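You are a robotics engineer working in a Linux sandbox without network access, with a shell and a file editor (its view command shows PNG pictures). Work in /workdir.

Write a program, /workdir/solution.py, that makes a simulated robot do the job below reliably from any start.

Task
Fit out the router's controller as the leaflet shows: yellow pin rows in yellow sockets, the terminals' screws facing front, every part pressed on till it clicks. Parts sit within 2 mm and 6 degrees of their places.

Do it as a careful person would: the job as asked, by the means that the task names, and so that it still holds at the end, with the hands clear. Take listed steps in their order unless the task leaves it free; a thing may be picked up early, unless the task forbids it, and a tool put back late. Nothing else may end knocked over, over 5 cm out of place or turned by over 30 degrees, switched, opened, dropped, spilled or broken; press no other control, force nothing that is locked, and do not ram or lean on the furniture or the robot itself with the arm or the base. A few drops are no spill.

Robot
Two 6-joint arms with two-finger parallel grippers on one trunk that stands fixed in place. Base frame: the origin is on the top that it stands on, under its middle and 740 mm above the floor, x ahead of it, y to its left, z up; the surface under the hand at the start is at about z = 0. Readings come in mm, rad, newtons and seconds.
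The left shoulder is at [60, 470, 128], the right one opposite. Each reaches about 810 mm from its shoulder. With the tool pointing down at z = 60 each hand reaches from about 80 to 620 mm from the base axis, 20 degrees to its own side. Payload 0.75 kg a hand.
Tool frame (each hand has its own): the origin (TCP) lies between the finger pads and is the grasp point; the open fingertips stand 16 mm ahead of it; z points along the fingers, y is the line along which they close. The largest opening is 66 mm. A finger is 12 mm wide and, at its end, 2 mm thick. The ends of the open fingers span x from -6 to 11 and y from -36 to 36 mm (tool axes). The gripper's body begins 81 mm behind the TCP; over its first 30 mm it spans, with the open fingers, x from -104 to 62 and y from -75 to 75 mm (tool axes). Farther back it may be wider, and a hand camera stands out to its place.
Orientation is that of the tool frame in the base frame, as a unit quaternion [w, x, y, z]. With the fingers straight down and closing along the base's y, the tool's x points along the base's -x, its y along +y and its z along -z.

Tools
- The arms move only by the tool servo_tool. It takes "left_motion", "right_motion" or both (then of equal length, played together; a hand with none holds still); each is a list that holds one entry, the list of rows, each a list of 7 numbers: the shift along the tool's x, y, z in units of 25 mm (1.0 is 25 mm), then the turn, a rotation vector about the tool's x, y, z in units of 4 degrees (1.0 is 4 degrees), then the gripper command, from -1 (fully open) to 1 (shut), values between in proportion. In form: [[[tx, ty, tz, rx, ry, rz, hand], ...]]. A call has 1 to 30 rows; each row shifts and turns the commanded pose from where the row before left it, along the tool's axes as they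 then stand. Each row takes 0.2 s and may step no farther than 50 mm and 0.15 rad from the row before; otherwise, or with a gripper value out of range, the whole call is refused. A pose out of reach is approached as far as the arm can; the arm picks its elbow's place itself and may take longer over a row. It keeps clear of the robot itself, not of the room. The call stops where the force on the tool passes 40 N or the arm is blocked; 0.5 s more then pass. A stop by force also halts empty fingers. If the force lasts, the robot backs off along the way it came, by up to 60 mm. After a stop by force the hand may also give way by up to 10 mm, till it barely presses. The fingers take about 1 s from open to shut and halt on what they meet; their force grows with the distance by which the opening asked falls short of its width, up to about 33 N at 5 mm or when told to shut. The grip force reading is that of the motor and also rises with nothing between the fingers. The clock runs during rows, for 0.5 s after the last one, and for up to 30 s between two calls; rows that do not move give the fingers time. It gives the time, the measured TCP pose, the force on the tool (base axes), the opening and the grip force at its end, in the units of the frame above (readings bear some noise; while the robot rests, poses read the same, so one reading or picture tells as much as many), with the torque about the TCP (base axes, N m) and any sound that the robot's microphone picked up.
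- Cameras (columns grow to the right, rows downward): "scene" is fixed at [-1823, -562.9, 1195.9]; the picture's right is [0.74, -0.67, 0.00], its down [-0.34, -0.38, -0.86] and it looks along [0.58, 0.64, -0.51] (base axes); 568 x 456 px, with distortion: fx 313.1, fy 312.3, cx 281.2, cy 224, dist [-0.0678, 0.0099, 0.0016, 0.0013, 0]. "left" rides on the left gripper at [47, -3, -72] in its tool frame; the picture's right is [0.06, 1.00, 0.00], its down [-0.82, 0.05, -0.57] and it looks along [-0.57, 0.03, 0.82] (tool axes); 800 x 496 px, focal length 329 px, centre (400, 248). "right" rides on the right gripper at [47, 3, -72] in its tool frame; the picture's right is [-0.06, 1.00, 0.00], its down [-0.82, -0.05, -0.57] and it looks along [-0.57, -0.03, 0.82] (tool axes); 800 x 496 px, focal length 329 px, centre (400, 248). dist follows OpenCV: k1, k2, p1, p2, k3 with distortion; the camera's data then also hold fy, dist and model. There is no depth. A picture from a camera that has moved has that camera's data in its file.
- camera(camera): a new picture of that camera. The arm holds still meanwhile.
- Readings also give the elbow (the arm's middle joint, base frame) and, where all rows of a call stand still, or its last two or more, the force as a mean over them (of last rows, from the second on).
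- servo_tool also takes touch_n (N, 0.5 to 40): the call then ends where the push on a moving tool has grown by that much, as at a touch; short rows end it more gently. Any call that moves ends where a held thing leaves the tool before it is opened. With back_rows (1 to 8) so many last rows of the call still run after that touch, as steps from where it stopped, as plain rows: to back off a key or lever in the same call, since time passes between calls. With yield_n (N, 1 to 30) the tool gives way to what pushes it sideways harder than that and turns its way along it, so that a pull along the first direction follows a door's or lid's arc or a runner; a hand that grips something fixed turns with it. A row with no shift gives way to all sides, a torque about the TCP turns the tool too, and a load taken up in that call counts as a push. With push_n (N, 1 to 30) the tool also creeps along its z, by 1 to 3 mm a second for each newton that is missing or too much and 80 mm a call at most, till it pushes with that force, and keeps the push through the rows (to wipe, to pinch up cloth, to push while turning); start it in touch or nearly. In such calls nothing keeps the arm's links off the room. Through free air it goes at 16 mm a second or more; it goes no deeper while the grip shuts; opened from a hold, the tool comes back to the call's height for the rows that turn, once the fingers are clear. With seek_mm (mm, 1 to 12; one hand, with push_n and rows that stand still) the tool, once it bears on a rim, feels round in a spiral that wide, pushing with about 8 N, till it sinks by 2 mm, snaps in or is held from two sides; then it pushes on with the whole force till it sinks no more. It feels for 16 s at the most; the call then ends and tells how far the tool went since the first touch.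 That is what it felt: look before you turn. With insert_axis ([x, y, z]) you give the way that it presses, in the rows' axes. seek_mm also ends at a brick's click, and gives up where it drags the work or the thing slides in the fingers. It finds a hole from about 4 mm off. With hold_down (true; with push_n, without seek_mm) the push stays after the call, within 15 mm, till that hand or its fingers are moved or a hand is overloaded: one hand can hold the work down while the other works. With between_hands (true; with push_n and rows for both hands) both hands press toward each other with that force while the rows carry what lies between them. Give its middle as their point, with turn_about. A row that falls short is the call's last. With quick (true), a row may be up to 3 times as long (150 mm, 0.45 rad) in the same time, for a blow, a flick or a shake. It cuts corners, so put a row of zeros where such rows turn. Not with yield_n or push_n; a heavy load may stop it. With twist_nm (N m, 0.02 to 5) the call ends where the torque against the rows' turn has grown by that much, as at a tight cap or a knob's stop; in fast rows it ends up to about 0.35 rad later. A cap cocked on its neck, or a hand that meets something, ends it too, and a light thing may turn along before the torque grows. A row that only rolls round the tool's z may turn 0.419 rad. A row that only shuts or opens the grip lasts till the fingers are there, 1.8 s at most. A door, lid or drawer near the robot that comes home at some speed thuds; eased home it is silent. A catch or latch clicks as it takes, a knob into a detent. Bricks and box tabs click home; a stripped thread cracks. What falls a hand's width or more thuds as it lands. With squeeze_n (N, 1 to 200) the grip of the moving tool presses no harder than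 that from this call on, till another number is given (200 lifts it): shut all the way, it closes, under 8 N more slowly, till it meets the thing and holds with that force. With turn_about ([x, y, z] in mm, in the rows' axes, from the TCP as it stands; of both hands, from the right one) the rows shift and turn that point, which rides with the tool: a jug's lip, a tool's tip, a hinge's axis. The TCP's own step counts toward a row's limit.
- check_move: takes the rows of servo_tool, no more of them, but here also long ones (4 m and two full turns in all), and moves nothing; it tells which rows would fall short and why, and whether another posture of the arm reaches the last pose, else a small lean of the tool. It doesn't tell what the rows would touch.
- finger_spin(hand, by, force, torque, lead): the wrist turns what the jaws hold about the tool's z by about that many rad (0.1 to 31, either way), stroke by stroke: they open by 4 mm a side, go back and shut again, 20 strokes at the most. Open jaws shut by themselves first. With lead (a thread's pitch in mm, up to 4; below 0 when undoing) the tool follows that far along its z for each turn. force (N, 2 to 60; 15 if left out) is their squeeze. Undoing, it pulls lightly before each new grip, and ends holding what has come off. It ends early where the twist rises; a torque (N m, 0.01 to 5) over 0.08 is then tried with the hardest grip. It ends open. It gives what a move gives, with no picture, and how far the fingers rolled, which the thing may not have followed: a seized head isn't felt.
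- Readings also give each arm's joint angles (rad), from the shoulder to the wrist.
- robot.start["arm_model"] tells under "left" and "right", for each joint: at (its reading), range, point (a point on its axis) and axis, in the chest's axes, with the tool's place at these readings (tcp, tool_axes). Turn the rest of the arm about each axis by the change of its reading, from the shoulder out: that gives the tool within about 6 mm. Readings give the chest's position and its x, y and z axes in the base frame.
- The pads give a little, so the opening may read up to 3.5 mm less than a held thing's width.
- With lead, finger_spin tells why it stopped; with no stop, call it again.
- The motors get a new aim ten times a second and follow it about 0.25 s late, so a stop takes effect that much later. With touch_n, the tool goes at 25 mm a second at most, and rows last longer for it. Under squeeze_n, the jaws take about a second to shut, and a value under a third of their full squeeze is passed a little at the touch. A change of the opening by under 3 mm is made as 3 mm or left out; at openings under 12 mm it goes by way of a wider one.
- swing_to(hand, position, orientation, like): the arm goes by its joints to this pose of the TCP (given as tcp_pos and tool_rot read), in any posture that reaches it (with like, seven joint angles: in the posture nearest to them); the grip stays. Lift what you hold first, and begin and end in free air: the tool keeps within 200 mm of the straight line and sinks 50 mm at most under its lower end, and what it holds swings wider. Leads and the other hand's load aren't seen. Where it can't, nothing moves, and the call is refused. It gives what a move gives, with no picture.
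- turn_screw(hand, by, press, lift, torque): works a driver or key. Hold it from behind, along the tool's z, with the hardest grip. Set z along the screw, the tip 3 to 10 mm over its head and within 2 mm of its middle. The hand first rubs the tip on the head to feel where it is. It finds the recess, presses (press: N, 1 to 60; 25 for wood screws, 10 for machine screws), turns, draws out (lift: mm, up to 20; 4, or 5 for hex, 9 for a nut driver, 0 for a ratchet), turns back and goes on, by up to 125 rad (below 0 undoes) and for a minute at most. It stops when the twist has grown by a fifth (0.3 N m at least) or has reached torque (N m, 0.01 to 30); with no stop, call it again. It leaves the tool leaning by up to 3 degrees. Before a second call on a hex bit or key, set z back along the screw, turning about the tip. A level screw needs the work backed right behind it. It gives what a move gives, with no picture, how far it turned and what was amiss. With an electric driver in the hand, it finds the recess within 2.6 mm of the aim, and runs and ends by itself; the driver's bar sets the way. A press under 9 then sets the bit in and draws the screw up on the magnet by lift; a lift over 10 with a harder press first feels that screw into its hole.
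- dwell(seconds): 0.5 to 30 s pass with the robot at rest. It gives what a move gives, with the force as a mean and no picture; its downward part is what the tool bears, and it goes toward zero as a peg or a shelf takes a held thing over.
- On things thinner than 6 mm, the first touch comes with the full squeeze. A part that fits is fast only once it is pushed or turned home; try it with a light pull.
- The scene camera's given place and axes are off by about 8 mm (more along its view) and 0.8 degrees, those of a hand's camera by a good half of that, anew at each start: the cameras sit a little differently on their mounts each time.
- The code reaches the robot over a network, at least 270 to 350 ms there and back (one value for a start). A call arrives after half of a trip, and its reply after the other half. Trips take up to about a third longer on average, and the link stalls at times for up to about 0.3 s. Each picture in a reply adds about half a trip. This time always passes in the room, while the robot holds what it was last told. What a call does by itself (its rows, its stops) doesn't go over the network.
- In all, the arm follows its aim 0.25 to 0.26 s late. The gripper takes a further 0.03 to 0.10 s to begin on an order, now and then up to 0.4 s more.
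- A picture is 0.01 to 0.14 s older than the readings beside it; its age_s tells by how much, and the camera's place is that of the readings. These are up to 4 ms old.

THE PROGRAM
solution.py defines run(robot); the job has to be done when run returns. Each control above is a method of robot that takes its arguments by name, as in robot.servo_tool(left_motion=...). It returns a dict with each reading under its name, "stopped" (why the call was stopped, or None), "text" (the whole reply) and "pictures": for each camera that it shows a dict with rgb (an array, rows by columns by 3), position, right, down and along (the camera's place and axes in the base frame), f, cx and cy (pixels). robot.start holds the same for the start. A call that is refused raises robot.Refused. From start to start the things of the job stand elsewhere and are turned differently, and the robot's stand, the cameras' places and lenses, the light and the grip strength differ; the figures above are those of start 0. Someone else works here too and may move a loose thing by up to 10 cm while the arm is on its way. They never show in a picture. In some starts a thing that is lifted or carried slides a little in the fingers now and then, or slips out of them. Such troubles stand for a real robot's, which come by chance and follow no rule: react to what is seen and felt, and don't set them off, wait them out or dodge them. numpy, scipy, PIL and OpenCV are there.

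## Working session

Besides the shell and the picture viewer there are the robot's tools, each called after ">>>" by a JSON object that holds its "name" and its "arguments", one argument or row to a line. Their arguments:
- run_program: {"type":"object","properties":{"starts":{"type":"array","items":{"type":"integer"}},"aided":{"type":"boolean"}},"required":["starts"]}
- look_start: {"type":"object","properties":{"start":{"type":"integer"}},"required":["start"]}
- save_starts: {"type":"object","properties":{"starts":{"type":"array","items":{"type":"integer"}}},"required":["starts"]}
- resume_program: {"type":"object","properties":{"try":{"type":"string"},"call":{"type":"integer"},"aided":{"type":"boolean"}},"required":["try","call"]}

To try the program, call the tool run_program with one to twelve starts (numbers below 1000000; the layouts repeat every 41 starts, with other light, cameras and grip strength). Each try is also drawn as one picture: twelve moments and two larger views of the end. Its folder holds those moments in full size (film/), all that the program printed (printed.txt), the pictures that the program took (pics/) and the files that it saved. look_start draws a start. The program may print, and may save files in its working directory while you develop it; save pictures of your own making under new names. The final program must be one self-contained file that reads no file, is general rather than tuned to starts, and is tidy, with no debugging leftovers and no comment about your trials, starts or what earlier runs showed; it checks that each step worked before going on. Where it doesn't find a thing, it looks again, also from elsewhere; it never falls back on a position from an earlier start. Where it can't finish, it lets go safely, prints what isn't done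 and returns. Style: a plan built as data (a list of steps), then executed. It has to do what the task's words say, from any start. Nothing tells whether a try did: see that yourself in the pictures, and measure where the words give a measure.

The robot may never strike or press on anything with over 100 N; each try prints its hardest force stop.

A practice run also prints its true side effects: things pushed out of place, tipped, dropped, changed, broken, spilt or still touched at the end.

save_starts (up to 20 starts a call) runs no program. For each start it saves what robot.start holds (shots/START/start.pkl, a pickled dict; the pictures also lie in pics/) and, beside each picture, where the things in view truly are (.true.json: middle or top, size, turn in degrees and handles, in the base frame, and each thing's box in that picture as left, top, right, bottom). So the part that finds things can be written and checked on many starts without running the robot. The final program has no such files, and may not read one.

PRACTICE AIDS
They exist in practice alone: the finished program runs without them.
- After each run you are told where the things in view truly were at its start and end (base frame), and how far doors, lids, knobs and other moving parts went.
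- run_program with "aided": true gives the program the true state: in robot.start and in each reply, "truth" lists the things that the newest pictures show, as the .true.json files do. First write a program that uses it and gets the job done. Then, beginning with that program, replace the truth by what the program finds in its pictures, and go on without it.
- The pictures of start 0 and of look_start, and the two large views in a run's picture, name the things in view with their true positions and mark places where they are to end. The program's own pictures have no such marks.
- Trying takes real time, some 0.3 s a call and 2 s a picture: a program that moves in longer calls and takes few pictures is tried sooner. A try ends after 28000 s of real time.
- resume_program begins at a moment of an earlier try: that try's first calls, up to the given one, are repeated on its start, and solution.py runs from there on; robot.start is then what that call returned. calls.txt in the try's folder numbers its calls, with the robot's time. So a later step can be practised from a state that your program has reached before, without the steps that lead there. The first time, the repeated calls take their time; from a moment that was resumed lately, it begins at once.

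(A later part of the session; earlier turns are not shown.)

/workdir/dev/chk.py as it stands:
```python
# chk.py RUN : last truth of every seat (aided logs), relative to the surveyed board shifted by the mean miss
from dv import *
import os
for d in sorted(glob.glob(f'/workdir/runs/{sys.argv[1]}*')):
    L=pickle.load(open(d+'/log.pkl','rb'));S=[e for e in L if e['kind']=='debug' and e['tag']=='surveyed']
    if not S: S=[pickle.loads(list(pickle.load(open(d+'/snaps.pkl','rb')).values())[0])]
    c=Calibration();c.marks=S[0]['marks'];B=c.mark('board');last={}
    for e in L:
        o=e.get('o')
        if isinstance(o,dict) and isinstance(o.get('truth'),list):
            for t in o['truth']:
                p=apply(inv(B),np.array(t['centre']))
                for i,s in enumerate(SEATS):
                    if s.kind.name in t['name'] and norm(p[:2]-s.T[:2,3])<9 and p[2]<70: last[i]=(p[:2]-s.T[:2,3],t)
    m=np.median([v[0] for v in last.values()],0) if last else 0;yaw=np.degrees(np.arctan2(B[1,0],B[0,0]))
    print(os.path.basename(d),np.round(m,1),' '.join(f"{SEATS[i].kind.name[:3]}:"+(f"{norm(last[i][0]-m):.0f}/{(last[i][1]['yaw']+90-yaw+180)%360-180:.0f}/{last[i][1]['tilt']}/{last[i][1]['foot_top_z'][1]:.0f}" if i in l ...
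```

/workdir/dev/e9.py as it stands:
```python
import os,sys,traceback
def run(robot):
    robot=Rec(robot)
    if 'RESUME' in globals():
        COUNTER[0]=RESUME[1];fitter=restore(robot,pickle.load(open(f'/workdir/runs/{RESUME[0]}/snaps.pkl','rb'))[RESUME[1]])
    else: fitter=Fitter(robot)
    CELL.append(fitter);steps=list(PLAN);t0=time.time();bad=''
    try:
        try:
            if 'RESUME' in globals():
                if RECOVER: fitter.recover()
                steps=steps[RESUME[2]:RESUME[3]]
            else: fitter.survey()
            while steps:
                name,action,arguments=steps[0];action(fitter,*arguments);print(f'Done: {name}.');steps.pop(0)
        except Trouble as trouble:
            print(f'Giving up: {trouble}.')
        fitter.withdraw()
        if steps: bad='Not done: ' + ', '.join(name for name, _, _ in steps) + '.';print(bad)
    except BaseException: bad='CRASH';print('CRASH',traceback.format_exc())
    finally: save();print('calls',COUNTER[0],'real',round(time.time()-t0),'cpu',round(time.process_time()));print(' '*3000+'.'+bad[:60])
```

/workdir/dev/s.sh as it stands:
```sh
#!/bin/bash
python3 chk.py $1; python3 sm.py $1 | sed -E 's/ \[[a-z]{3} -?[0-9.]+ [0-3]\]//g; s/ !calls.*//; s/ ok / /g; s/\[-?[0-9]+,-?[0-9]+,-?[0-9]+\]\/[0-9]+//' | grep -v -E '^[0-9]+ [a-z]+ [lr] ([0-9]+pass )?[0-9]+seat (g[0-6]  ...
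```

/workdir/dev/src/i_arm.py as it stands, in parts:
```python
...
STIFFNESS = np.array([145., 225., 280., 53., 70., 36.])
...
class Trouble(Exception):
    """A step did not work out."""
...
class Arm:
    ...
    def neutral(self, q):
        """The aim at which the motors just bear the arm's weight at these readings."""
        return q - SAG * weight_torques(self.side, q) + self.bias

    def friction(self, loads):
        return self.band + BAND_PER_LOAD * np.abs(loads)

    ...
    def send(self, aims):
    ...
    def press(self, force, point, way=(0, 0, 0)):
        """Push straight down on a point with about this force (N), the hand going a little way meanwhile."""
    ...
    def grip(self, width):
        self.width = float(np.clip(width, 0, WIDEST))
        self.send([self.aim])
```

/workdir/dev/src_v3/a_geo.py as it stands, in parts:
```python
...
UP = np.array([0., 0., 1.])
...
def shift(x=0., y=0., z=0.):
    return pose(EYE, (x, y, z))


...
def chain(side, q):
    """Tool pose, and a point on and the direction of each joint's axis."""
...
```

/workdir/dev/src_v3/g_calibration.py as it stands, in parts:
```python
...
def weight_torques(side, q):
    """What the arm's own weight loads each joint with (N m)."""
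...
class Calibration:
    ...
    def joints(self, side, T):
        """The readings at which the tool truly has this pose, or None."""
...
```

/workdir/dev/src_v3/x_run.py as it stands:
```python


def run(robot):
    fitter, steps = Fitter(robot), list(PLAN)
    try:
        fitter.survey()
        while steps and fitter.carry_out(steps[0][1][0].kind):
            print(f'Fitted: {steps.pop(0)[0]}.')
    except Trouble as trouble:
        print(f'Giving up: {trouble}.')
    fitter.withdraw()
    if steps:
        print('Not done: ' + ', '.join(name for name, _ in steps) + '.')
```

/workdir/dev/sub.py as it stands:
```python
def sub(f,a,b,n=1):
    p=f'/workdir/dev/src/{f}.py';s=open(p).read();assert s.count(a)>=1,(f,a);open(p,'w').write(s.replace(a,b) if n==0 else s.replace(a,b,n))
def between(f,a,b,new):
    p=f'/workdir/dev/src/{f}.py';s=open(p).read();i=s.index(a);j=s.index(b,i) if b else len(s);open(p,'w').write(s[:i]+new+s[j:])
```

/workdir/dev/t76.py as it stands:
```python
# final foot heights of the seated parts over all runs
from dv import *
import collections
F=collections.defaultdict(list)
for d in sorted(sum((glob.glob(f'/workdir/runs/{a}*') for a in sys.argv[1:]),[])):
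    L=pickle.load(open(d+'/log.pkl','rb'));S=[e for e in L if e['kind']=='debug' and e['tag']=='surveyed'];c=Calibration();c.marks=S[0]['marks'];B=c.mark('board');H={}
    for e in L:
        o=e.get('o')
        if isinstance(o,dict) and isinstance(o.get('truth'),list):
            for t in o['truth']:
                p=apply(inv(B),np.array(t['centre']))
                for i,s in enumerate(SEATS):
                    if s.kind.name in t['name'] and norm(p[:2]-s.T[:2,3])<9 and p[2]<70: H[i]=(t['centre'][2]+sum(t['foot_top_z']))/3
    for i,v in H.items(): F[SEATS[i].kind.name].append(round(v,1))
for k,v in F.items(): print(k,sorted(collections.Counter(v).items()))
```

```bash
cd /workdir/dev; cat src/i_arm.py
```

```text
# ---------------------------------------------------------------- the arms

SAG = np.array([0, 3.3, 2.2, 0, 0, 0]) * 1e-3
STIFFNESS = np.array([145., 225., 280., 53., 70., 36.])
BAND, BAND_PER_LOAD = np.array([1.4, 7.5, 4.5, .9, 1.5, 0]) * 1e-3, np.array([0, 1.4, 0, 0, 0, 0]) * 1e-3
WIGGLE = np.outer([-1, 1, -1, 1, 0], np.radians([0, 0, 0, 0, 0, 1.4]))
SIGNS = {'left': np.array([-1, 1, 1, -1, 1, -1]), 'right': np.ones(6)}
WIDEST = 66.


class Trouble(Exception):
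    """A step did not work out."""


def eased(rows):
    """Shares of a way that takes so many rows at full speed, starting and ending gently."""
    count = int(np.ceil(rows)) + 2
    speed = np.minimum(np.minimum(np.arange(1, count + 1) / 2, np.arange(count, 0, -1) ** 1.5 / 6), 1)
    return np.cumsum(speed) / speed.sum()


class Arm:
    """One arm: its joint readings q, the aim that its motors were given, and the part that it holds.

    Friction keeps a joint still while its aim is within a band, so moves lead by that much and then let up.
    Very small steps are not passed on to the motors, so the last rows of a move also wiggle the wrist a little.
    """

    def __init__(self, robot, side, calibration):
        self.robot, self.side, self.calibration = robot, side, calibration
        self.q = self.opening = self.part = self.hold = self.partner = None
        self.bias, self.band, self.clicks = np.zeros(6), BAND.copy(), 0
        self.read(robot.start)
        self.aim, self.sure, self.width = self.q, False, WIDEST
        self.mount = inv(forward(side, self.q)) @ camera_pose(robot.start['pictures'][side])

    @property
    def tool(self):
        return self.calibration.tool(self.side, self.q)

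    @property
    def grasp(self):
        return Grasp(inv(self.hold), self.opening + 1)

    def bodies(self, q, opening=None):
        """Forearm, hand and load at these readings."""
        _, points, _ = chain(self.side, self.calibration.true_joints(self.side, q))
        hand = [hand_corners(round(opening or max(self.width, self.opening)))]
        if self.part:
            hand.append(apply(self.hold, self.part.kind.hull))
        return np.concatenate([beam(points[2], points[3], 42)[None], apply(self.calibration.tool(self.side, q), np.concatenate(hand))])

    def neutral(self, q):
        """The aim at which the motors just bear the arm's weight at these readings."""
        return q - SAG * weight_torques(self.side, q) + self.bias

    def friction(self, loads):
        return self.band + BAND_PER_LOAD * np.abs(loads)

    def read(self, reply):
        """The joint readings are rounded more coarsely than the tool's place, which therefore refines them."""
        q = np.delete(reply[self.side + '_joint angles'], 2) * SIGNS[self.side]
        tool, points, axes = chain(self.side, q)
        J = np.cross(axes, tool[:3, 3] - points)
        self.q = q + J @ np.linalg.solve(J.T @ J + 1e4 * EYE, reply[self.side + '_tcp_pos'] - tool[:3, 3])
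        self.opening = reply[self.side + '_opening']
        self.listen(reply)
        if self.part:
            self.part.T = self.tool @ self.hold

    def listen(self, reply):
        self.clicks += any(word in str(reply.get('heard')) for word in ('snap', 'click'))

    def shoot(self):
        reply = self.robot.camera(camera=self.side)
        picture = reply['pictures'][self.side]
        self.listen(reply)
        self.q = inverse(self.side, camera_pose(picture) @ inv(self.mount))
        return Shot(self.side, self.q, self.opening, picture['rgb'][::-1, ::-1])

    def settle(self):
        """In free air, make the motors' aim known again."""
        self.bias = np.zeros(6)
        aim = self.neutral(self.q)
        T = forward(self.side, aim)
        try:
            self.read(self.robot.swing_to(hand=self.side, position=T[:3, 3].tolist(),
                                          orientation=np.roll(Rotation.from_matrix(T[:3, :3]).as_quat(), 1).tolist(),
                                          like=np.insert(aim * SIGNS[self.side], 2, 0).tolist()))
        except self.robot.Refused:
            return
        self.aim, self.sure = aim, True

    def send(self, aims):
        rows, T = [], forward(self.side, self.aim)
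        for aim in aims:
            goal = forward(self.side, aim)
            mm, deg = gap(T, goal)
            for left in range(int(max(mm / 49, deg / 8.4)) + 1, 0, -1):
                x = unstep(inv(T) @ goal) / left
                rows.append(np.r_[x[:3] / 25, np.degrees(x[3:]) / 4, 1 - 2 * self.width / WIDEST].tolist())
                T = T @ step(x)
        for first in range(0, len(rows), 30):
            try:
                reply = self.robot.servo_tool(**{self.side + '_motion': [rows[first:first + 30]]})
                self.read(reply)
            except self.robot.Refused:
                reply = {'stopped': 'refused'}
            if reply['stopped'] or any('out of reach' in key for key in reply):
                for arm in (self, self.partner):  # a stop resets the aims of both arms
                    arm.aim, arm.sure = arm.neutral(arm.q), False
                raise Trouble(f'the {self.side} arm was held up')
        self.aim = aims[-1]

    def follow(self, way, free=True):
        """Go through joint readings, one for each row; in free air, learn from where the joints come to rest."""
        aims, before, sense = [], self.q, np.zeros(6)
        for q in way:
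            moved = np.abs(q - before) > 5e-4
            sense, before = np.where(moved, np.sign(q - before), sense), np.where(moved, q, before)
            aims.append(self.neutral(q) + sense * self.friction(weight_torques(self.side, q)))
        aims = np.array(aims + aims[-1:] * 2 + [self.neutral(way[-1]) if free else aims[-1]] * 2)
        if free or not self.part or self.part.kind.shape.radius < 30:
            aims[-len(WIGGLE):] += WIGGLE
        self.send(aims)
        DEBUG('follow', None, miss=way[-1] - self.q, sense=sense, free=free, bias=self.bias.copy(), band=self.band.copy(), arm=self.side, q=self.q)
        if free and (not self.sure or np.abs(way[-1] - self.q)[:5].max() > .02):
            self.settle()
        elif free:
            miss = np.clip(way[-1] - self.q, -6e-3, 6e-3)
            self.bias += .35 * miss
            self.band[1:3] = np.clip(self.band + .15 * miss * sense, 0, 2 * BAND)[1:3]

    def sweep(self, goal):
        """Go to these readings with all joints turning evenly."""
        poses = [forward(self.side, q) for q in np.linspace(self.q, goal, 9)]
        mm, deg = 8 * np.max([gap(a, b) for a, b in zip(poses, poses[1:])], 0)
        self.follow([self.q + t * (goal - self.q) for t in eased(max(mm / 44, deg / 7.8))])

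    def slide(self, T, free=True):
        """Bring the tool to a pose in a straight line; slowly if it is to touch something."""
        here = self.tool
        mm, deg = gap(here, T)
        way = [self.calibration.joints(self.side, blend(here, T, t)) for t in eased(max(mm / (12 if free else 3), deg / 6))]
        if any(q is None for q in way):
            raise Trouble(f'the {self.side} arm does not reach')
        self.follow(way, free)

    def press(self, force, point, way=(0, 0, 0)):
        """Push straight down on a point with about this force (N), the hand going a little way meanwhile."""
        _, points, axes = chain(self.side, self.q)
        torques = np.cross(axes, point - points) @ -UP / 1000
        q = self.calibration.joints(self.side, shift(*way) @ self.tool)
        if q is None:
            raise Trouble(f'the {self.side} arm does not reach')
        goal = self.neutral(q) + torques * force / STIFFNESS
        goal[1] += np.sign(force) * self.friction(weight_torques(self.side, q) - force * torques)[1]
        self.send([self.aim + t * (goal - self.aim) for t in (.3, .6, .85, 1, 1, 1, 1)])

    def grip(self, width):
        self.width = float(np.clip(width, 0, WIDEST))
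        self.send([self.aim])
```

```bash
cd /workdir/dev; cat src/l_job.py src/m_plan.py src/x_run.py
```

```text
# ---------------------------------------------------------------- handling the parts

PROBES = np.array([(0, 0), (0, 0), (0, .9), (0, -.9), (.9, 0), (-.9, 0)])
FORCES = (9, 13, 16, 19, 23, 28, 33, 38)
SLOPE = np.radians(4.5)


class Fitter(Cell):
    """Picks parts up, passes them from hand to hand and presses them into their seats."""

    def steer(self, arm, part, approach, backs, span):
        """Bring a hand to a pose on a part, looking at the part before each stretch of the way."""
        giver = arm.partner
        for back in backs:
            shot, tilt = self.look(arm, masking=False), .1 if part.T[2, 2] > UPRIGHT else span / 3
            covariance, fingers = spread(span / 4, [tilt, tilt, span / 3]), NOTHING
            if giver.part:
                hand = part.T @ inv(giver.hold)
                covariance, fingers = along(hand, spread(span / 4, [1, span / 4, 1])), apply(hand, finger_outline(giver.opening + 2))
            seen = self.scene.follow(part, shot, covariance, span, fingers)
            DEBUG('close_in', shot, kind=part.kind, seen=seen, before=part.T)
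            if seen.trust < .22 or gap(seen.T, part.T)[1] > 15:
                raise Trouble(f'the {part.kind.name} is not as expected')
            part.T, span = seen.T, 5
            arm.slide(part.T @ approach @ shift(z=-back))

    def take(self, arm, part, option):
        goal, width = part.T @ option.approach, option.grasp.width
        for _ in range(3):
            if (np.abs(apply(inv(goal), arm.tool[:3, 3])) < [1.3, 1.5, 1.]).all():
                break
            arm.slide(goal, free=False)
        miss = unstep(inv(goal) @ arm.tool)
        arm.grip(0)
        DEBUG('gripped', None, opening=arm.opening, width=width, miss=miss[:3])
        if not max(width - 4.5, .6) < arm.opening < width + 2.5:
            raise Trouble(f'the grip on the {part.kind.name} is not right')
        arm.part, arm.hold = part, inv(option.grasp.T @ step(miss * ALONG_PADS))

    def release(self, arm, opening, back=HOVER):
        arm.part = None
        arm.grip(opening)
        arm.slide(arm.tool @ shift(z=-back))

    def pick(self, part, option):
        arm = self.arms[option.side]
        DEBUG('PICK', None, kind=part.kind, side=arm.side, cost=option.cost, at=part.centre.round(), tilt=np.degrees(np.arccos(min(part.T[2, 2],1))), width=option.grasp.width, opening=option.opening, lean=np.degrees(np.arccos(min(1,-(part.T @ option.approach)[2, 2]))))
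        arm.width = option.opening
        self.travel(arm, part.T @ option.approach @ shift(z=-HOVER))
        self.steer(arm, part, option.approach, (15, 0), 10)
        self.take(arm, part, option)
        if not part.socket:
            part.found_at = part.T
        arm.slide(shift(z=HOVER) @ arm.tool)
        self.inspect(arm, fresh=True)

    def hand_over(self, giver, option, opening):
        taker, part = giver.partner, giver.part
        DEBUG('PASS', None, kind=part.kind, side=taker.side, cost=option.cost, width=option.grasp.width, opening=opening)
        self.travel(giver, self.planner.meeting(giver, taker, option.grasp))
        self.inspect(giver)
        taker.width = opening
        self.travel(taker, part.T @ option.approach @ shift(z=-STAND_OFF), False)
        self.steer(taker, part, option.approach, (32, 15, 0), 15)
        self.take(taker, part, option)
        self.release(giver, giver.opening + 10, STAND_OFF)
        self.park(giver)
        self.inspect(taker, fresh=True)

    def put_down(self, arm):
        part = arm.part
        place, option = self.planner.depot(arm, arm.grasp)
        DEBUG('PUT', None, kind=part.kind, side=arm.side, place=f6(place))
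        self.travel(arm, shift(z=HOVER) @ place @ inv(arm.hold))
        arm.slide(shift(z=-1) @ place @ inv(arm.hold), free=False)
        part.T, part.trust, part.socket = place, .7, None
        self.release(arm, option.opening)

    def push(self, arm, point, depth, forces=FORCES):
        """Press till it clicks, gives by the depth or slips sideways, harder only if it stays put; tells of a click."""
        start, clicks, forces, moved = arm.tool[:3, 3], arm.clicks, list(forces), np.zeros(3)
        try:
            while forces and arm.clicks == clicks and -moved[2] < depth and norm(moved[:2]) < 2.5:
                force, height = forces[0], moved[2]
                arm.press(force, point, (-moved[0], -moved[1], -1))
                DEBUG('pressed', None, force=force, clicks=arm.clicks - clicks, z=arm.tool[2, 3])
                moved = arm.tool[:3, 3] - start
                if moved[2] > height - .8:
                    forces.pop(0)
            if arm.clicks > clicks:
                arm.press(min(force, 16), point)
            arm.press(0, point)
        except Trouble:
            pass
        return arm.clicks > clicks

    def insert(self, arm, option):
        """Set the held part on its socket and press it, till it clicks or at least stands well in."""
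        part, seat, clicks = arm.part, option.seat, arm.clicks
        board, place, drift, watcher = self.scene.fixture('board'), seat.T @ option.twin, np.zeros(2), None

        def goal(height, aside):
            if not self.planner.option(arm.side, self.scene.goal(option), arm.grasp, self.planner.room(), 3):
                raise Trouble(f'the {part.kind.name} has slid in the fingers')
            return board @ shift(*aside, seat.entry + height) @ place @ inv(arm.hold)

        def inside(miss):
            return miss[:, 2].max() < seat.entry - 2.5 and norm(miss[:, :2].mean(0)) < 1.8

        self.travel(arm, goal(22, drift))
        for attempt, probe in enumerate(PROBES):
            if attempt == (0 if part.kind.name in ('cover', 'fuse') else 1):
                watcher = self.post(arm)
            if not attempt:
                board = self.gauge(arm, option, board, watcher)[0]
            arm.slide(goal(7, probe + drift))
            board = self.gauge(arm, option, board, watcher)[0]
            for allowed in (.7, .8, .9, 1.1, 1.4, 1.8):
                arm.slide(goal(2.5, probe + drift))
                arm.slide(goal(-2.5, probe + drift), free=False)
                if arm.clicks > clicks:
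                    return
                miss = self.gauge(arm, option, board, watcher)[1]
                if norm(miss[:, :2] - probe).max() < allowed or inside(miss):
                    break
                drift -= .5 * np.clip(miss[:, :2].mean(0) - probe, -1.5, 1.5)
            else:
                break
            for forces in (FORCES[:5], FORCES[4:]) if attempt < 4 else (FORCES,):
                if self.push(arm, part.centre, seat.entry + 2, forces):
                    return
                if not inside(self.gauge(arm, option, board, watcher)[1]):
                    break
            else:
                return
        raise Trouble(f'the {part.kind.name} does not go in')

    def tamp(self, part, height, slope=np.zeros(2)):
        """Press on a part in its socket with the fingertips: on its middle, or on its high side till that is level.

        Gives the arm, and whether it clicked.
        """
        spot = .85 * np.abs(part.kind.foot[:, :2]).max(0) * unit(slope)
        part.T = self.scene.goal(part.socket) @ shift(z=height) @ pose(rot(np.array([slope[1], -slope[0], 0])))
        part.tamps += 1
        option = self.planner.tamping(part, spot)
        arm = self.arms[option.side]
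        DEBUG('TAMP', None, kind=part.kind, side=arm.side, cost=option.cost, spot=spot)
        arm.width = option.grasp.width
        self.travel(arm, part.T @ option.approach @ shift(z=-HOVER))
        self.steer(arm, part, option.approach, (15, 6), 6)
        clicks = arm.clicks
        arm.slide(shift(z=-2) @ part.T @ option.approach, free=False)
        if arm.clicks == clicks:
            self.push(arm, apply(arm.tool, FINGERTIP), slope @ spot or 8)
        arm.slide(arm.tool @ shift(z=-HOVER))
        arm.grip(arm.width + 20)
        return arm, arm.clicks > clicks

    def level(self, part, arm=None):
        """See that a part that is home stands level; a fault that two views agree on is pressed out."""
        lines, faults = [], []
        for _ in range(7):
            stands, arm = self.check(arm or self.observe(part, lines), part), None
            DEBUG('STANDS', None, kind=part.kind, stands=np.r_[stands[0], np.degrees(stands[1:])] if stands is not None else None)
            if stands is None:
                continue
            faults.append(stands)
            height, *slope = np.mean(faults, 0)
            if height < 3.5 and norm(np.array(slope)) < SLOPE:
                return
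            if len(faults) == 2:
                self.tamp(part, height, np.array(slope) * (norm(np.array(slope)) > SLOPE and not part.kind.stands))
                lines, faults = [], []
        print(f'The {part.kind.name} could not be seen to stand level.')

    def finish(self, part, arm, clicked):
        """Make sure that a part that has been let go in its socket is home."""
        if not clicked:
            arm, clicked = self.tamp(part, 2)
        DEBUG('SEATED', None, clicked=clicked)
        if not clicked:
            stands = self.check(self.observe(part, []), part)
            if stands is None or stands[0] > 1.2 or part.tamps < 2:
                raise Trouble(f'the {part.kind.name} has not clicked')
        part.seat, part.T = part.socket.seat, self.scene.goal(part.socket)
        self.level(part, arm if clicked and part.kind.name != 'cover' else None)

    def seat(self, arm, option):
        part, clicks = arm.part, arm.clicks
        DEBUG('SEAT', None, kind=part.kind, side=arm.side, cost=option.cost, y=option.seat.T[1, 3], opening=option.opening, tool=f6(option.twin @ inv(arm.hold)))
        part.socket, part.tamps = option, 0
        try:
            self.insert(arm, option)
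        except Trouble:
            if arm.clicks == clicks:
                raise
        self.release(arm, option.opening)
        self.finish(part, arm, arm.clicks > clicks)

    def fetch(self, seats):
        """Pick up a part for these seats, or else what is in the way; one that stands in its socket is pressed first."""
        part, boxed_in = self.planner.blocker(seats) or self.find(seats[0].kind), []
        while part:
            before = part.T
            stands = self.check(self.observe(part, []), part) if part.socket else None
            if stands is None:
                part.T, part.socket = before, None
                self.examine(part)
            elif part.tamps < 2:
                return self.finish(part, None, False)
            else:
                part.T = part.T @ shift(z=stands[0])
            option = self.planner.from_table(part, part.T, self.scene.open_seats(part.kind))[1]
            part.failures += 1
            if option:
                part.tried.append((option.side, option.grasp.T))
                part.passes = 0
                return self.pick(part, option)
            boxed_in.append(part)
            near = [other for other in self.scene.loose() if other not in boxed_in and norm(other.centre - part.centre) < 60]
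            part = min(near, key=lambda other: norm(other.centre - boxed_in[-1].centre), default=None)
        raise Trouble(f'there is no way to take hold of the {boxed_in[0].kind.name}')

    def advance(self, seats):
        """Take the next step toward filling one of these seats."""
        arm = next((arm for arm in self.arms.values() if arm.part), None)
        if arm is None:
            return self.fetch(seats)
        part, planner = arm.part, self.planner
        part.passes += 1
        if part.kind is not seats[0].kind or part.passes > 4 or planner.blocker(seats, part):
            return self.put_down(arm)
        direct = planner.seating(arm.side, arm.grasp, seats, planner.room(), 1.5)
        if not part.kind.stands and part.passes < 4 and (direct is None or direct.cost > 4 + part.passes):
            cost, _, option, opening = planner.best_pair([Option(0, arm.side, arm.grasp, 0)],
                                                         planner.seatings(arm.partner.side, part, seats))
            if option and (direct is None or cost + 3 < direct.cost):
                part.tried.append((option.side, option.grasp.T))
                return self.hand_over(arm, option, opening)
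        if direct is None:
            return self.put_down(arm)
        part.passes += 1
        return self.seat(arm, direct)

    def recover(self):
        """After a mishap: find out what the hands hold, and back them off from whatever they are near."""
        for arm in sorted(self.arms.values(), key=lambda arm: bool(arm.part)):
            part = arm.part
            try:
                if part:
                    arm.grip(0)
                    if arm.opening < 1:
                        print(f'The {part.kind.name} has slipped out of the fingers.')
                        arm.part, part.T = None, shift(z=self.scene.ground(part.centre) + 8 - part.centre[2]) @ part.T
                if not arm.part and arm.width == 0:
                    arm.grip(arm.opening + 10)
                if Solids(arm.bodies(arm.q)).clearance(self.planner.room(arm=arm)) < 12:
                    arm.slide(shift(z=25) @ arm.tool if arm.part else arm.tool @ shift(z=-HOVER))
                if arm.part:
                    self.inspect(arm)
            except Trouble as trouble:
                print(f'While backing off, {trouble}.')

    def attempt(self, action, subject):
        try:
            action(subject)
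        except Trouble as trouble:
            print(f'Backing off: {trouble}.')
            self.recover()

    def fit(self, name):
        """Fill all seats of one kind of part."""
        scene, kind = self.scene, KINDS[name]
        for _ in range(25 * len(scene.open_seats(kind))):
            if scene.open_seats(kind):
                self.attempt(self.advance, scene.open_seats(kind))
        if scene.open_seats(kind):
            raise Trouble(f'the {name} could not be fitted')
        scene.parts = [part for part in scene.parts if part not in scene.loose(kind)]

    def review(self):
        """Look at every fitted part once more, as fitting its neighbours may have tilted it."""
        for part in [part for part in self.scene.parts if part.seat]:
            self.attempt(self.level, part)

    def withdraw(self):
        """Lay down whatever is still held and take both hands away."""
        for arm in list(self.arms.values()) * 2:
            try:
                if arm.part:
                    self.put_down(arm)
                self.park(arm)
            except Trouble:
                self.recover()


# ---------------------------------------------------------------- the plan, in the leaflet's order

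PLAN = [
    ('fit the stepper drivers', Fitter.fit, ['driver']),
    ('fit the processor module', Fitter.fit, ['module']),
    ('fit the relay', Fitter.fit, ['relay']),
    ('fit the fuse', Fitter.fit, ['fuse']),
    ('fit the motor terminals', Fitter.fit, ['motor terminal']),
    ('fit the power terminal', Fitter.fit, ['power terminal']),
    ('check the parts on the board', Fitter.review, []),
    ('fit the cover', Fitter.fit, ['cover']),
    ('fit the fan', Fitter.fit, ['fan']),
    ('fit the speed knob', Fitter.fit, ['knob']),
]


def run(robot):
    fitter, steps = Fitter(robot), list(PLAN)
    try:
        fitter.survey()
        while steps:
            name, action, arguments = steps[0]
            action(fitter, *arguments)
            print(f'Done: {name}.')
            steps.pop(0)
    except Trouble as trouble:
        print(f'Giving up: {trouble}.')
    fitter.withdraw()
    if steps:
        print('Not done: ' + ', '.join(name for name, _, _ in steps) + '.')
```

```bash
cd /workdir/dev; cp -r src src_v4; cat > ed_tmp.py <<'EOF'
from sub import *
between('i_arm','    def press(self','    def grip(self','''    def press(self, force, point, way=(0, 0, 0)):
        """Push straight down on a point with about this force (N) and let up at once, as a long push drives a part too deep.

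        The hand goes a little way meanwhile.
        """
        _, points, axes = chain(self.side, self.q)
        torques = np.cross(axes, point - points) @ -UP / 1000
        q = self.calibration.joints(self.side, shift(*way) @ self.tool)
        if q is None:
            raise Trouble(f'the {self.side} arm does not reach')

        def aim(push):
            lead = np.sign(push) * self.friction(weight_torques(self.side, q) - push * torques) * (np.arange(6) == 1)
            return self.neutral(q) + torques * push / STIFFNESS + lead

        self.send([self.aim + t * (aim(force) - self.aim) for t in (.5, .85, 1, 1)] + [aim(min(force, 2))] * 2)

''')
sub('l_job','arm.press(min(force, 16), point)','arm.press(min(force, 13), point)')
EOF
python3 ed_tmp.py; grep -n "def press" -A22 src/i_arm.py; cat sub.py; ./mk.sh e9.py
```

```text
151:    def press(self, force, point, way=(0, 0, 0)):
152-        """Push straight down on a point with about this force (N) and let up at once, as a long push drives a part too deep.
153-
154-        The hand goes a little way meanwhile.
155-        """
156-        _, points, axes = chain(self.side, self.q)
157-        torques = np.cross(axes, point - points) @ -UP / 1000
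158-        q = self.calibration.joints(self.side, shift(*way) @ self.tool)
159-        if q is None:
160-            raise Trouble(f'the {self.side} arm does not reach')
161-
162-        def aim(push):
163-            lead = np.sign(push) * self.friction(weight_torques(self.side, q) - push * torques) * (np.arange(6) == 1)
164-            return self.neutral(q) + torques * push / STIFFNESS + lead
165-
166-        self.send([self.aim + t * (aim(force) - self.aim) for t in (.5, .85, 1, 1)] + [aim(min(force, 2))] * 2)
167-
168-    def grip(self, width):
169-        self.width = float(np.clip(width, 0, WIDEST))
170-        self.send([self.aim])
def sub(f,a,b,n=1):
    p=f'/workdir/dev/src/{f}.py';s=open(p).read();assert s.count(a)>=1,(f,a);open(p,'w').write(s.replace(a,b) if n==0 else s.replace(a,b,n))
def between(f,a,b,new):
    p=f'/workdir/dev/src/{f}.py';s=open(p).read();i=s.index(a);j=s.index(b,i) if b else len(s);open(p,'w').write(s[:i]+new+s[j:])
2270 ../solution.py
```

>>> {"name": "run_program", "arguments": {
  "starts": [42,43,45,47,48,49],
  "aided": true
}}

```text
start 42: the program ran to its end; ended at 1291 s after 567 calls; force stops 0; side effects: none; picture: runs/029_start42/film.png
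truly, at the start (base frame, mm): stepper driver middle [318.0, 17.0, 7.0], turned 100.0 degrees; stepper driver middle [278.0, 238.0, 11.0], turned -100.0 degrees; processor module middle [324.0, 157.0, 18.0], turned -39.0 degrees; fuse middle [299.0, 301.0, 2.0], turned 44.0 degrees; motor terminal middle [276.0, 134.0, 21.0], turned -81.0 degrees; motor terminal middle [322.0, 105.0, 21.0], turned -117.0 degrees; cover middle [97.0, -255.0, 8.0], turned 147.0 degrees; fan middle [319.0, -274.0, 14.0], turned -85.0 degrees; speed knob middle [400.0, -179.0, 9.0], turned -1.0 degrees; controller leaflet middle [550.0, -163.0, 133.0], turned -86.0 degrees
truly, at the end (base frame, mm): stepper driver middle [301.0, -146.0, 23.0], turned -90.0 degrees; motor terminal middle [217.0, -32.0, 22.0], turned -90.0 degrees; motor terminal middle [217.0, -76.0, 22.0], turned -89.0 degrees; motor terminal middle [217.0, -120.0, 22.0], turned -90.0 degrees; power terminal middle [217.0, -166.0, 22.0], turned -90.0 degrees; cover middle [283.0, -100.0, 50.0], turned -90.0 degrees; fan middle [283.0, -100.0, 59.0], turned -90.0 degrees; speed knob middle [262.0, -174.0, 55.0], turned -41.0 degrees; stop pin middle [280.0, -658.0, 26.0], turned -90.0 degrees; rest button middle [225.0, -658.0, 21.0], turned -90.0 degrees; heel post middle [335.0, -680.0, 31.0], turned -90.0 degrees; controller leaflet middle [550.0, -163.0, 133.0], turned -86.0 degrees; stop pin middle [280.0, -710.0, 26.0], turned -90.0 degrees; rest button middle [225.0, -710.0, 21.0], turned -90.0 degrees; heel post middle [335.0, -740.0, 31.0], turned -90.0 degrees; stop pin middle [280.0, -762.0, 26.0], turned -90.0 degrees
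                                                                                                                                                                                                                                                                                                                                                                                                                                                                                                                                                                                                                                                                                                                                                                                                                                                                                                                                                                                                                                                                                                                                                                                                                                                                                                                                                                                                                                                                                                                                                                                                                                                                                                                                                                                                                                                                                                                                                                                                                                                                                                                                                                                                                                                                                                                                                                                                                                                                                                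                                                                                                  .

start 43: the program ran to its end; ended at 728 s after 300 calls; force stops 0; side effects: none; picture: runs/029_start43/film.png
truly, at the start (base frame, mm): stepper driver middle [303.0, 145.0, 17.0], turned 0.0 degrees; stepper driver middle [375.0, 198.0, 7.0], turned 176.0 degrees; stepper driver middle [395.0, 157.0, 11.0], turned -150.0 degrees; motor terminal middle [303.0, 105.0, 21.0], turned -83.0 degrees; motor terminal middle [257.0, 193.0, 21.0], turned -65.0 degrees; motor terminal middle [231.0, 137.0, 21.0], turned -60.0 degrees; cover middle [223.0, -286.0, 8.0], turned 7.0 degrees; fan middle [396.0, -263.0, 14.0], turned 132.0 degrees; speed knob middle [439.0, -369.0, 9.0], turned 159.0 degrees; controller leaflet middle [560.0, -71.0, 133.0], turned -88.0 degrees
truly, at the end (base frame, mm): stepper driver middle [301.0, -54.0, 23.0], turned -89.0 degrees; stepper driver middle [301.0, -100.0, 23.0], turned -89.0 degrees; stepper driver middle [301.0, -146.0, 24.0], turned -88.0 degrees; processor module middle [262.0, -91.0, 20.0], turned -90.0 degrees; relay middle [262.0, -34.0, 24.0], turned -89.0 degrees; fuse middle [103.0, 48.0, 2.0], turned -158.0 degrees; power terminal middle [120.0, -43.0, 6.0], turned 38.0 degrees; cover middle [223.0, -286.0, 8.0], turned 7.0 degrees; fan middle [396.0, -263.0, 14.0], turned 132.0 degrees; speed knob middle [439.0, -369.0, 9.0], turned 159.0 degrees; stop pin middle [280.0, -658.0, 26.0], turned -90.0 degrees; rest button middle [225.0, -658.0, 21.0], turned -90.0 degrees; heel post middle [335.0, -680.0, 31.0], turned -90.0 degrees; stop pin middle [280.0, -710.0, 26.0], turned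 -90.0 degrees; heel post middle [335.0, -740.0, 31.0], turned -90.0 degrees; stop pin middle [280.0, -762.0, 26.0], turned -90.0 degrees
                                                                                                                                                                                                                                                                                                                                                                                                                                                                                                                                                                                                                                                                                                                                                                                                                                                                                                                                                                                                                                                                                                                                                                                                                                                                                                                                                                                                                                                                                                                                                                                                                                                                                                                                                                                                                                                                                                                                                                                                                                                                                                                                                                                                                                                                                                                                                      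                                                                                                                                                                                .Not done: fit the fuse, fit the motor terminals, fit the pow

start 45: the program ran to its end; ended at 1382 s after 608 calls; force stops 0; side effects: none; picture: runs/029_start45/film.png
truly, at the start (base frame, mm): stepper driver middle [423.0, -96.0, 11.0], turned 53.0 degrees; fuse middle [395.0, -185.0, 2.0], turned 91.0 degrees; motor terminal middle [255.0, 159.0, 21.0], turned -69.0 degrees; motor terminal middle [240.0, 233.0, 21.0], turned -60.0 degrees; motor terminal middle [298.0, 156.0, 21.0], turned -66.0 degrees; power terminal middle [238.0, -47.0, 16.0], turned 127.0 degrees; cover middle [81.0, -170.0, 8.0], turned 147.0 degrees; fan middle [258.0, -272.0, 14.0], turned 131.0 degrees; speed knob middle [423.0, -320.0, 9.0], turned -128.0 degrees; controller leaflet middle [559.0, -33.0, 133.0], turned -96.0 degrees
truly, at the end (base frame, mm): stepper driver middle [301.0, -4.0, 23.0], turned -89.0 degrees; stepper driver middle [301.0, -96.0, 23.0], turned -89.0 degrees; stepper driver middle [301.0, -50.0, 23.0], turned -89.0 degrees; cover middle [283.0, -50.0, 50.0], turned -90.0 degrees; fan middle [283.0, -50.0, 59.0], turned -179.0 degrees; speed knob middle [262.0, -124.0, 55.0], turned -95.0 degrees; stop pin middle [280.0, -608.0, 26.0], turned -90.0 degrees; rest button middle [225.0, -608.0, 21.0], turned -90.0 degrees; heel post middle [335.0, -630.0, 31.0], turned -90.0 degrees; stop pin middle [280.0, -660.0, 26.0], turned -90.0 degrees; rest button middle [225.0, -660.0, 21.0], turned -90.0 degrees; heel post middle [335.0, -690.0,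 31.0], turned -90.0 degrees; stop pin middle [280.0, -712.0, 26.0], turned -90.0 degrees; rest button middle [225.0, -712.0, 21.0], turned -90.0 degrees
                                                                                                                                                                                                                                                                                                                                                                                                                                                                                                                                                                                                                                                                                                                                                                                                                                                                                                                                                                                                                                                                                                                                                                                                                                                                                                                                                                                                                                                                                                                                                                                                                                                                                                                                                                                                                                                                                                                                                                                                                                                                                                                                                                                                                                                                                                                                      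                                                                                                                                                                                                                                                            .

start 47: the program ran to its end; ended at 1842 s after 762 calls; force stops 0; side effects: none; picture: runs/029_start47/film.png
truly, at the start (base frame, mm): stepper driver middle [452.0, 339.0, 11.0], turned 36.0 degrees; stepper driver middle [375.0, 236.0, 17.0], turned 8.0 degrees; stepper driver middle [421.0, 387.0, 11.0], turned 160.0 degrees; processor module middle [425.0, 248.0, 12.0], turned -36.0 degrees; relay middle [282.0, 216.0, 18.0], turned 50.0 degrees; motor terminal middle [322.0, 274.0, 21.0], turned -79.0 degrees; motor terminal middle [302.0, 339.0, 21.0], turned -101.0 degrees; motor terminal middle [358.0, 283.0, 21.0], turned -66.0 degrees; power terminal middle [269.0, 160.0, 9.0], turned 114.0 degrees; cover middle [145.0, -144.0, 8.0], turned 62.0 degrees; fan middle [427.0, 140.0, 14.0], turned -77.0 degrees; speed knob middle [441.0, -159.0, 9.0], turned 45.0 degrees; heel post middle [385.0, -530.0, 31.0], turned -90.0 degrees; stop pin middle [330.0, -508.0, 26.0], turned -90.0 degrees; stop pin middle [330.0, -560.0, 26.0], turned -90.0 degrees; heel post middle [385.0, -590.0, 31.0], turned -90.0 degrees
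truly, at the end (base frame, mm): processor module middle [312.0, 59.0, 20.0], turned -89.0 degrees; motor terminal middle [267.0, 30.0, 22.0], turned -89.0 degrees; motor terminal middle [267.0, 74.0, 22.0], turned -89.0 degrees; power terminal middle [267.0, -16.0, 22.0], turned -89.0 degrees; cover middle [333.0, 50.0, 50.0], turned -90.0 degrees; fan middle [333.0, 50.0, 59.0], turned -90.0 degrees; rest button middle [275.0, -508.0, 21.0], turned -90.0 degrees; stop pin middle [330.0, -508.0, 26.0], turned -90.0 degrees; heel post middle [385.0, -530.0, 31.0], turned -90.0 degrees; rest button middle [275.0, -560.0, 21.0], turned -90.0 degrees; stop pin middle [330.0, -560.0, 26.0], turned -90.0 degrees; heel post middle [385.0, -590.0, 31.0], turned -90.0 degrees; rest button middle [275.0, -612.0, 21.0], turned -90.0 degrees; stop pin middle [330.0, -612.0, 26.0], turned -90.0 degrees
                                                                                                                                                                                                                                                                                                                                                                                                                                                                                                                                                                                                                                                                                                                                                                                                                                                                                                                                                                                                                                                                                                                                                                                                                                                                                                                                                                                                                                                                                                                                                     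                                                                                                                                                                                                                                                                                                                                                                                                                                                                                                                                                                                                                                                                                                                                                                                                                                                                                                                                                                                                                                             .

start 48: the program ran to its end; ended at 1363 s after 593 calls; force stops 0; side effects: none; picture: runs/029_start48/film.png
truly, at the start (base frame, mm): stepper driver middle [336.0, 130.0, 17.0], turned -87.0 degrees; processor module middle [421.0, 234.0, 14.0], turned -27.0 degrees; relay middle [461.0, 345.0, 8.0], turned 116.0 degrees; fuse middle [431.0, 281.0, 2.0], turned -162.0 degrees; motor terminal middle [348.0, 335.0, 21.0], turned -71.0 degrees; motor terminal middle [359.0, 223.0, 21.0], turned -75.0 degrees; cover middle [324.0, -301.0, 8.0], turned -4.0 degrees; fan middle [467.0, -16.0, 14.0], turned 75.0 degrees; heel post middle [385.0, -530.0, 31.0], turned -90.0 degrees; stop pin middle [330.0, -560.0, 26.0], turned -90.0 degrees; heel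 post middle [385.0, -590.0, 31.0], turned -90.0 degrees; stop pin middle [330.0, -612.0, 26.0], turned -90.0 degrees; clamping leaflet middle [584.0, -810.0, 133.0], turned -90.0 degrees
truly, at the end (base frame, mm): cover middle [333.0, 50.0, 50.0], turned -90.0 degrees; fan middle [333.0, 50.0, 59.0], turned 91.0 degrees; rest button middle [275.0, -508.0, 21.0], turned -90.0 degrees; stop pin middle [330.0, -508.0, 26.0], turned -90.0 degrees; heel post middle [385.0, -530.0, 31.0], turned -90.0 degrees; rest button middle [275.0, -560.0, 21.0], turned -90.0 degrees; stop pin middle [330.0, -560.0, 26.0], turned -90.0 degrees; heel post middle [385.0, -590.0, 31.0], turned -90.0 degrees; rest button middle [275.0, -612.0, 21.0], turned -90.0 degrees; stop pin middle [330.0, -612.0, 26.0], turned -90.0 degrees
                                                                                                                                                                                                                                                                                                                                                                                                                                                                                                                                                                                                                                                                                                                                                                                                                                                                                                                                                                                                                                                                                                                                                                                                                                                                                                                                                                                                                                                                                                                                                                                                                                 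                                                                                                                                                                                                                                                                                                                                                                                                                                                                                                                                                                                                                                                                                                                                                                                                                                                                                                                                                                 .

start 49: the program ran to its end; ended at 1432 s after 618 calls; force stops 0; side effects: none; picture: runs/029_start49/film.png
truly, at the start (base frame, mm): stepper driver middle [264.0, 212.0, 17.0], turned -117.0 degrees; stepper driver middle [376.0, 64.0, 11.0], turned 21.0 degrees; stepper driver middle [254.0, 161.0, 17.0], turned -15.0 degrees; processor module middle [425.0, 196.0, 8.0], turned 84.0 degrees; cover middle [197.0, -320.0, 8.0], turned -16.0 degrees; fan middle [100.0, -102.0, 14.0], turned -95.0 degrees; speed knob middle [361.0, -310.0, 9.0], turned -28.0 degrees; controller leaflet middle [518.0, -97.0, 133.0], turned -91.0 degrees
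truly, at the end (base frame, mm): motor terminal middle [167.0, 18.0, 22.0], turned -90.0 degrees; motor terminal middle [167.0, -26.0, 22.0], turned -90.0 degrees; motor terminal middle [167.0, -70.0, 22.0], turned -89.0 degrees; power terminal middle [167.0, -116.0, 22.0], turned -88.0 degrees; cover middle [233.0, -50.0, 50.0], turned -90.0 degrees; fan middle [233.0, -50.0, 59.0], turned 0.0 degrees; stop pin middle [230.0, -608.0, 26.0], turned -90.0 degrees; heel post middle [285.0, -630.0, 31.0], turned -90.0 degrees; stop pin middle [230.0, -660.0, 26.0], turned -90.0 degrees; heel post middle [285.0, -690.0, 31.0], turned -90.0 degrees; stop pin middle [230.0, -712.0, 26.0], turned -90.0 degrees; controller leaflet middle [518.0, -97.0, 133.0], turned -91.0 degrees
                                                                                                                                                                                                                                                                                                                                                                                                                                                                                                                                                                                                                                                                                                                                                                                                                                                                                                                                                                                                                                                                                                                                                                                                                                                                                                                                                                                                                                                                                                                                                                                                                                                                             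                                                                                                                                                                                                                                                                                                                                                                                                                                                                                                                                                                                                                                                                                                                                                                                                                                                                                                                     .
```

```bash
cd /workdir/dev; export OMP_NUM_THREADS=1 OPENBLAS_NUM_THREADS=1; ./s.sh 029; python3 t76.py 029; grep -v '^ *$' ../runs/029_start43/printed.txt | cut -c1-200 | tail -40
```

```text
029_start42 [-3.3  0.4] dri:0/0/0/34 dri:0/0/0/34 dri:0/0/1/34 mod:1/0/0/28 rel:0/-179/0/36 fus:1/179/0/31 mot:0/0/0/33 mot:0/1/0/33 mot:0/0/0/33 pow:0/0/0/33 cov:0/0/0/57 fan:0/0/1/74 kno:0/49/0/64
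029_start43 [6.6 0.8] dri:0/1/0/34 dri:0/1/0/34 dri:0/2/1/35 mod:1/0/2/29 rel:0/1/1/36 fus:?? mot:?? mot:?? mot:?? pow:?? cov:?? fan:?? kno:??
029_start45 [1.2 0.4] dri:0/1/0/34 dri:0/1/1/34 dri:0/1/0/34 mod:1/1/1/28 rel:0/-0/1/36 fus:1/-179/1/31 mot:1/-0/0/33 mot:0/1/0/33 mot:0/-0/0/33 pow:1/1/0/33 cov:0/-0/0/57 fan:0/-89/1/74 kno:1/-5/0/64
029_start47 [-6.7  0.2] dri:0/0/0/34 dri:0/0/0/35 dri:0/1/0/34 mod:1/1/1/28 rel:0/1/0/36 fus:0/-179/1/31 mot:0/0/0/33 mot:0/1/0/33 mot:0/1/0/33 pow:0/1/0/33 cov:0/0/0/57 fan:0/0/1/74 kno:0/55/0/64
029_start48 [-4.9  2.8] dri:0/1/0/34 dri:0/0/1/34 dri:0/1/1/34 mod:1/1/1/28 rel:0/-180/3/36 fus:1/0/0/31 mot:0/1/0/33 mot:0/1/0/33 mot:0/1/0/33 pow:0/1/0/33 cov:0/0/0/57 fan:0/-179/1/74 kno:0/-71/0/64
029_start49 [-3. -2.] dri:0/0/0/34 dri:0/0/0/34 dri:0/2/0/34 mod:1/0/1/29 rel:0/-179/2/36 fus:1/179/0/31 mot:0/0/0/33 mot:0/0/0/33 mot:0/1/0/33 pow:0/2/0/33 cov:0/0/0/57 fan:0/90/0/73 kno:0/-17/0/64
== 029_start42;198 power r 207put;499 fan r 507seat g5 F19  [fan 1.1 5]
== 029_start43;201 relay l 211pass 226seat g4 F19  [rel -1.1 4] !there is no way to take hold of fuse. !there is no way to take hold of fuse. !there is no way to take hold of fuse. !there is no way to take hold of fuse. !there is no way to take hold of fuse. !there is no way to take hold of fuse. !there is no way to take hold of fuse. !there is no way to take hold of fuse. !there is no way to take hold of fuse. !there is no way to take hold of fuse. !there is no way to take hold of fuse. !there is no way to take hold of fuse. !there is no way to take hold of fuse. !there is no way to take hold of fuse. !there is no way to take hold of fuse. !there is no way to take hold of fuse. !there is no way to take hold of fuse. !there is no way to take hold of fuse. !there is no way to take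 hold of fuse. !there is no way to take hold of fuse. !there is no way to take hold of fuse. !there is no way to take hold of fuse. !there is no way to take hold of fuse. !there is no way to take hold of fuse. !there is no way to take hold of fuse. !Giving up: fuse could not be fitted. !Not done: fit fuse, fit motor terminals, fit power terminal,
== 029_start45;173 power l 182put;266 fuse r 277pass !fuse is not as expected. 284pass 311seat g5 F19 ;443 power l !power terminal is not as expected.
== 029_start47;120 driver l 129pass !driver is not as expected. 137pass 153seat !driver is not in hand as expected. 177put;259 relay l 267pass 283seat !board is not clearly seen. 287seat !board is not clearly seen. 291put;327 fuse l 339pass 354seat !board is not clearly seen. 361seat !board is not clearly seen. 369put;378 fuse l 390pass 405seat !board is not clearly seen. 412seat !board is not clearly seen. 420put;429 fuse r 440pass !grip on fuse is not right. 454pass 469seat g3 F19 ;649 cover r 658seat g8 F23 
== 029_start48;116 driver l 124pass !driver is not as expected. 130pass 145seat g4 F16 ;302 power l 310put;316 motor l 324pass 341seat g3 F16  !motor terminal is not where it was.;439 power l 447pass 461seat g3 F16  [rel 0.2 4]
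== 029_start49;28 driver l 36pass 51seat g4 F19  !driver is not where it was.;173 module l !grip on module is not right.;221 relay l 229pass 243seat g8 F19 ;
driver [(23.0, 16), (24.0, 2)]
module [(20.0, 4), (20.3, 2)]
relay [(24.0, 6)]
fuse [(21.3, 4), (21.7, 1)]
motor terminal [(22.0, 15)]
power terminal [(22.0, 5)]
cover [(49.7, 5)]
fan [(59.0, 1), (59.3, 4)]
knob [(55.0, 5)]
265 examine fuse trust 0.93 share 1.00 moved [0.2, -0.2, -0.0, -66.6, 166.8, 7.7]
Backing off: there is no way to take hold of the fuse.
267 examine fuse trust 0.94 share 1.00 moved [-0.2, -0.5, -0.4, 66.1, -166.7, -7.6]
Backing off: there is no way to take hold of the fuse.
269 examine fuse trust 0.89 share 1.00 moved [0.2, -0.2, 0.2, 0.0, 0.4, -0.5]
Backing off: there is no way to take hold of the fuse.
271 examine fuse trust 0.94 share 1.00 moved [-0.0, 0.2, -0.1, 0.1, -0.2, 0.2]
Backing off: there is no way to take hold of the fuse.
273 examine fuse trust 0.92 share 1.00 moved [-0.4, -0.0, 0.3, 0.0, 0.4, -0.4]
Backing off: there is no way to take hold of the fuse.
275 examine fuse trust 0.92 share 1.00 moved [0.5, 0.4, 0.2, 0.2, -0.9, 0.6]
Backing off: there is no way to take hold of the fuse.
277 examine fuse trust 0.92 share 1.00 moved [-0.3, -0.7, -0.7, -0.4, 0.8, -0.3]
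Backing off: there is no way to take hold of the fuse.
279 examine fuse trust 0.93 share 1.00 moved [0.2, 0.6, 0.8, 0.4, -0.7, 0.2]
Backing off: there is no way to take hold of the fuse.
281 examine fuse trust 0.92 share 1.00 moved [-0.1, -0.3, -0.5, -0.1, 0.5, -0.4]
Backing off: there is no way to take hold of the fuse.
283 examine fuse trust 0.91 share 1.00 moved [0.0, -0.0, -0.0, 64.4, -167.6, -8.0]
Backing off: there is no way to take hold of the fuse.
285 examine fuse trust 0.92 share 1.00 moved [0.2, 0.0, 0.0, -65.0, 167.0, 7.7]
Backing off: there is no way to take hold of the fuse.
287 examine fuse trust 0.93 share 1.00 moved [-0.0, -0.0, 0.1, -0.0, 0.5, -0.4]
Backing off: there is no way to take hold of the fuse.
289 examine fuse trust 0.95 share 1.00 moved [-0.2, -0.2, -0.1, -0.2, 0.1, -0.2]
Backing off: there is no way to take hold of the fuse.
291 examine fuse trust 0.91 share 1.00 moved [-0.0, 0.1, -0.0, 0.1, -0.5, 0.7]
Backing off: there is no way to take hold of the fuse.
293 examine fuse trust 0.94 share 1.00 moved [0.3, 0.7, 0.6, 0.2, -0.4, 0.1]
Backing off: there is no way to take hold of the fuse.
295 examine fuse trust 0.94 share 1.00 moved [-0.3, -0.1, -0.1, -0.1, 0.1, -0.1]
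Backing off: there is no way to take hold of the fuse.
297 examine fuse trust 0.93 share 1.00 moved [0.1, -0.5, -0.3, -0.2, 1.1, -0.6]
Backing off: there is no way to take hold of the fuse.
299 examine fuse trust 0.94 share 1.00 moved [-0.2, 0.1, -0.2, -0.0, -0.8, 0.6]
Backing off: there is no way to take hold of the fuse.
Giving up: the fuse could not be fitted.
Not done: fit the fuse, fit the motor terminals, fit the power terminal, check the parts on the board, fit the cover, fit the fan, fit the speed knob.
calls 300 real 1189 cpu 131
                                                                                                                                                                                                        
```

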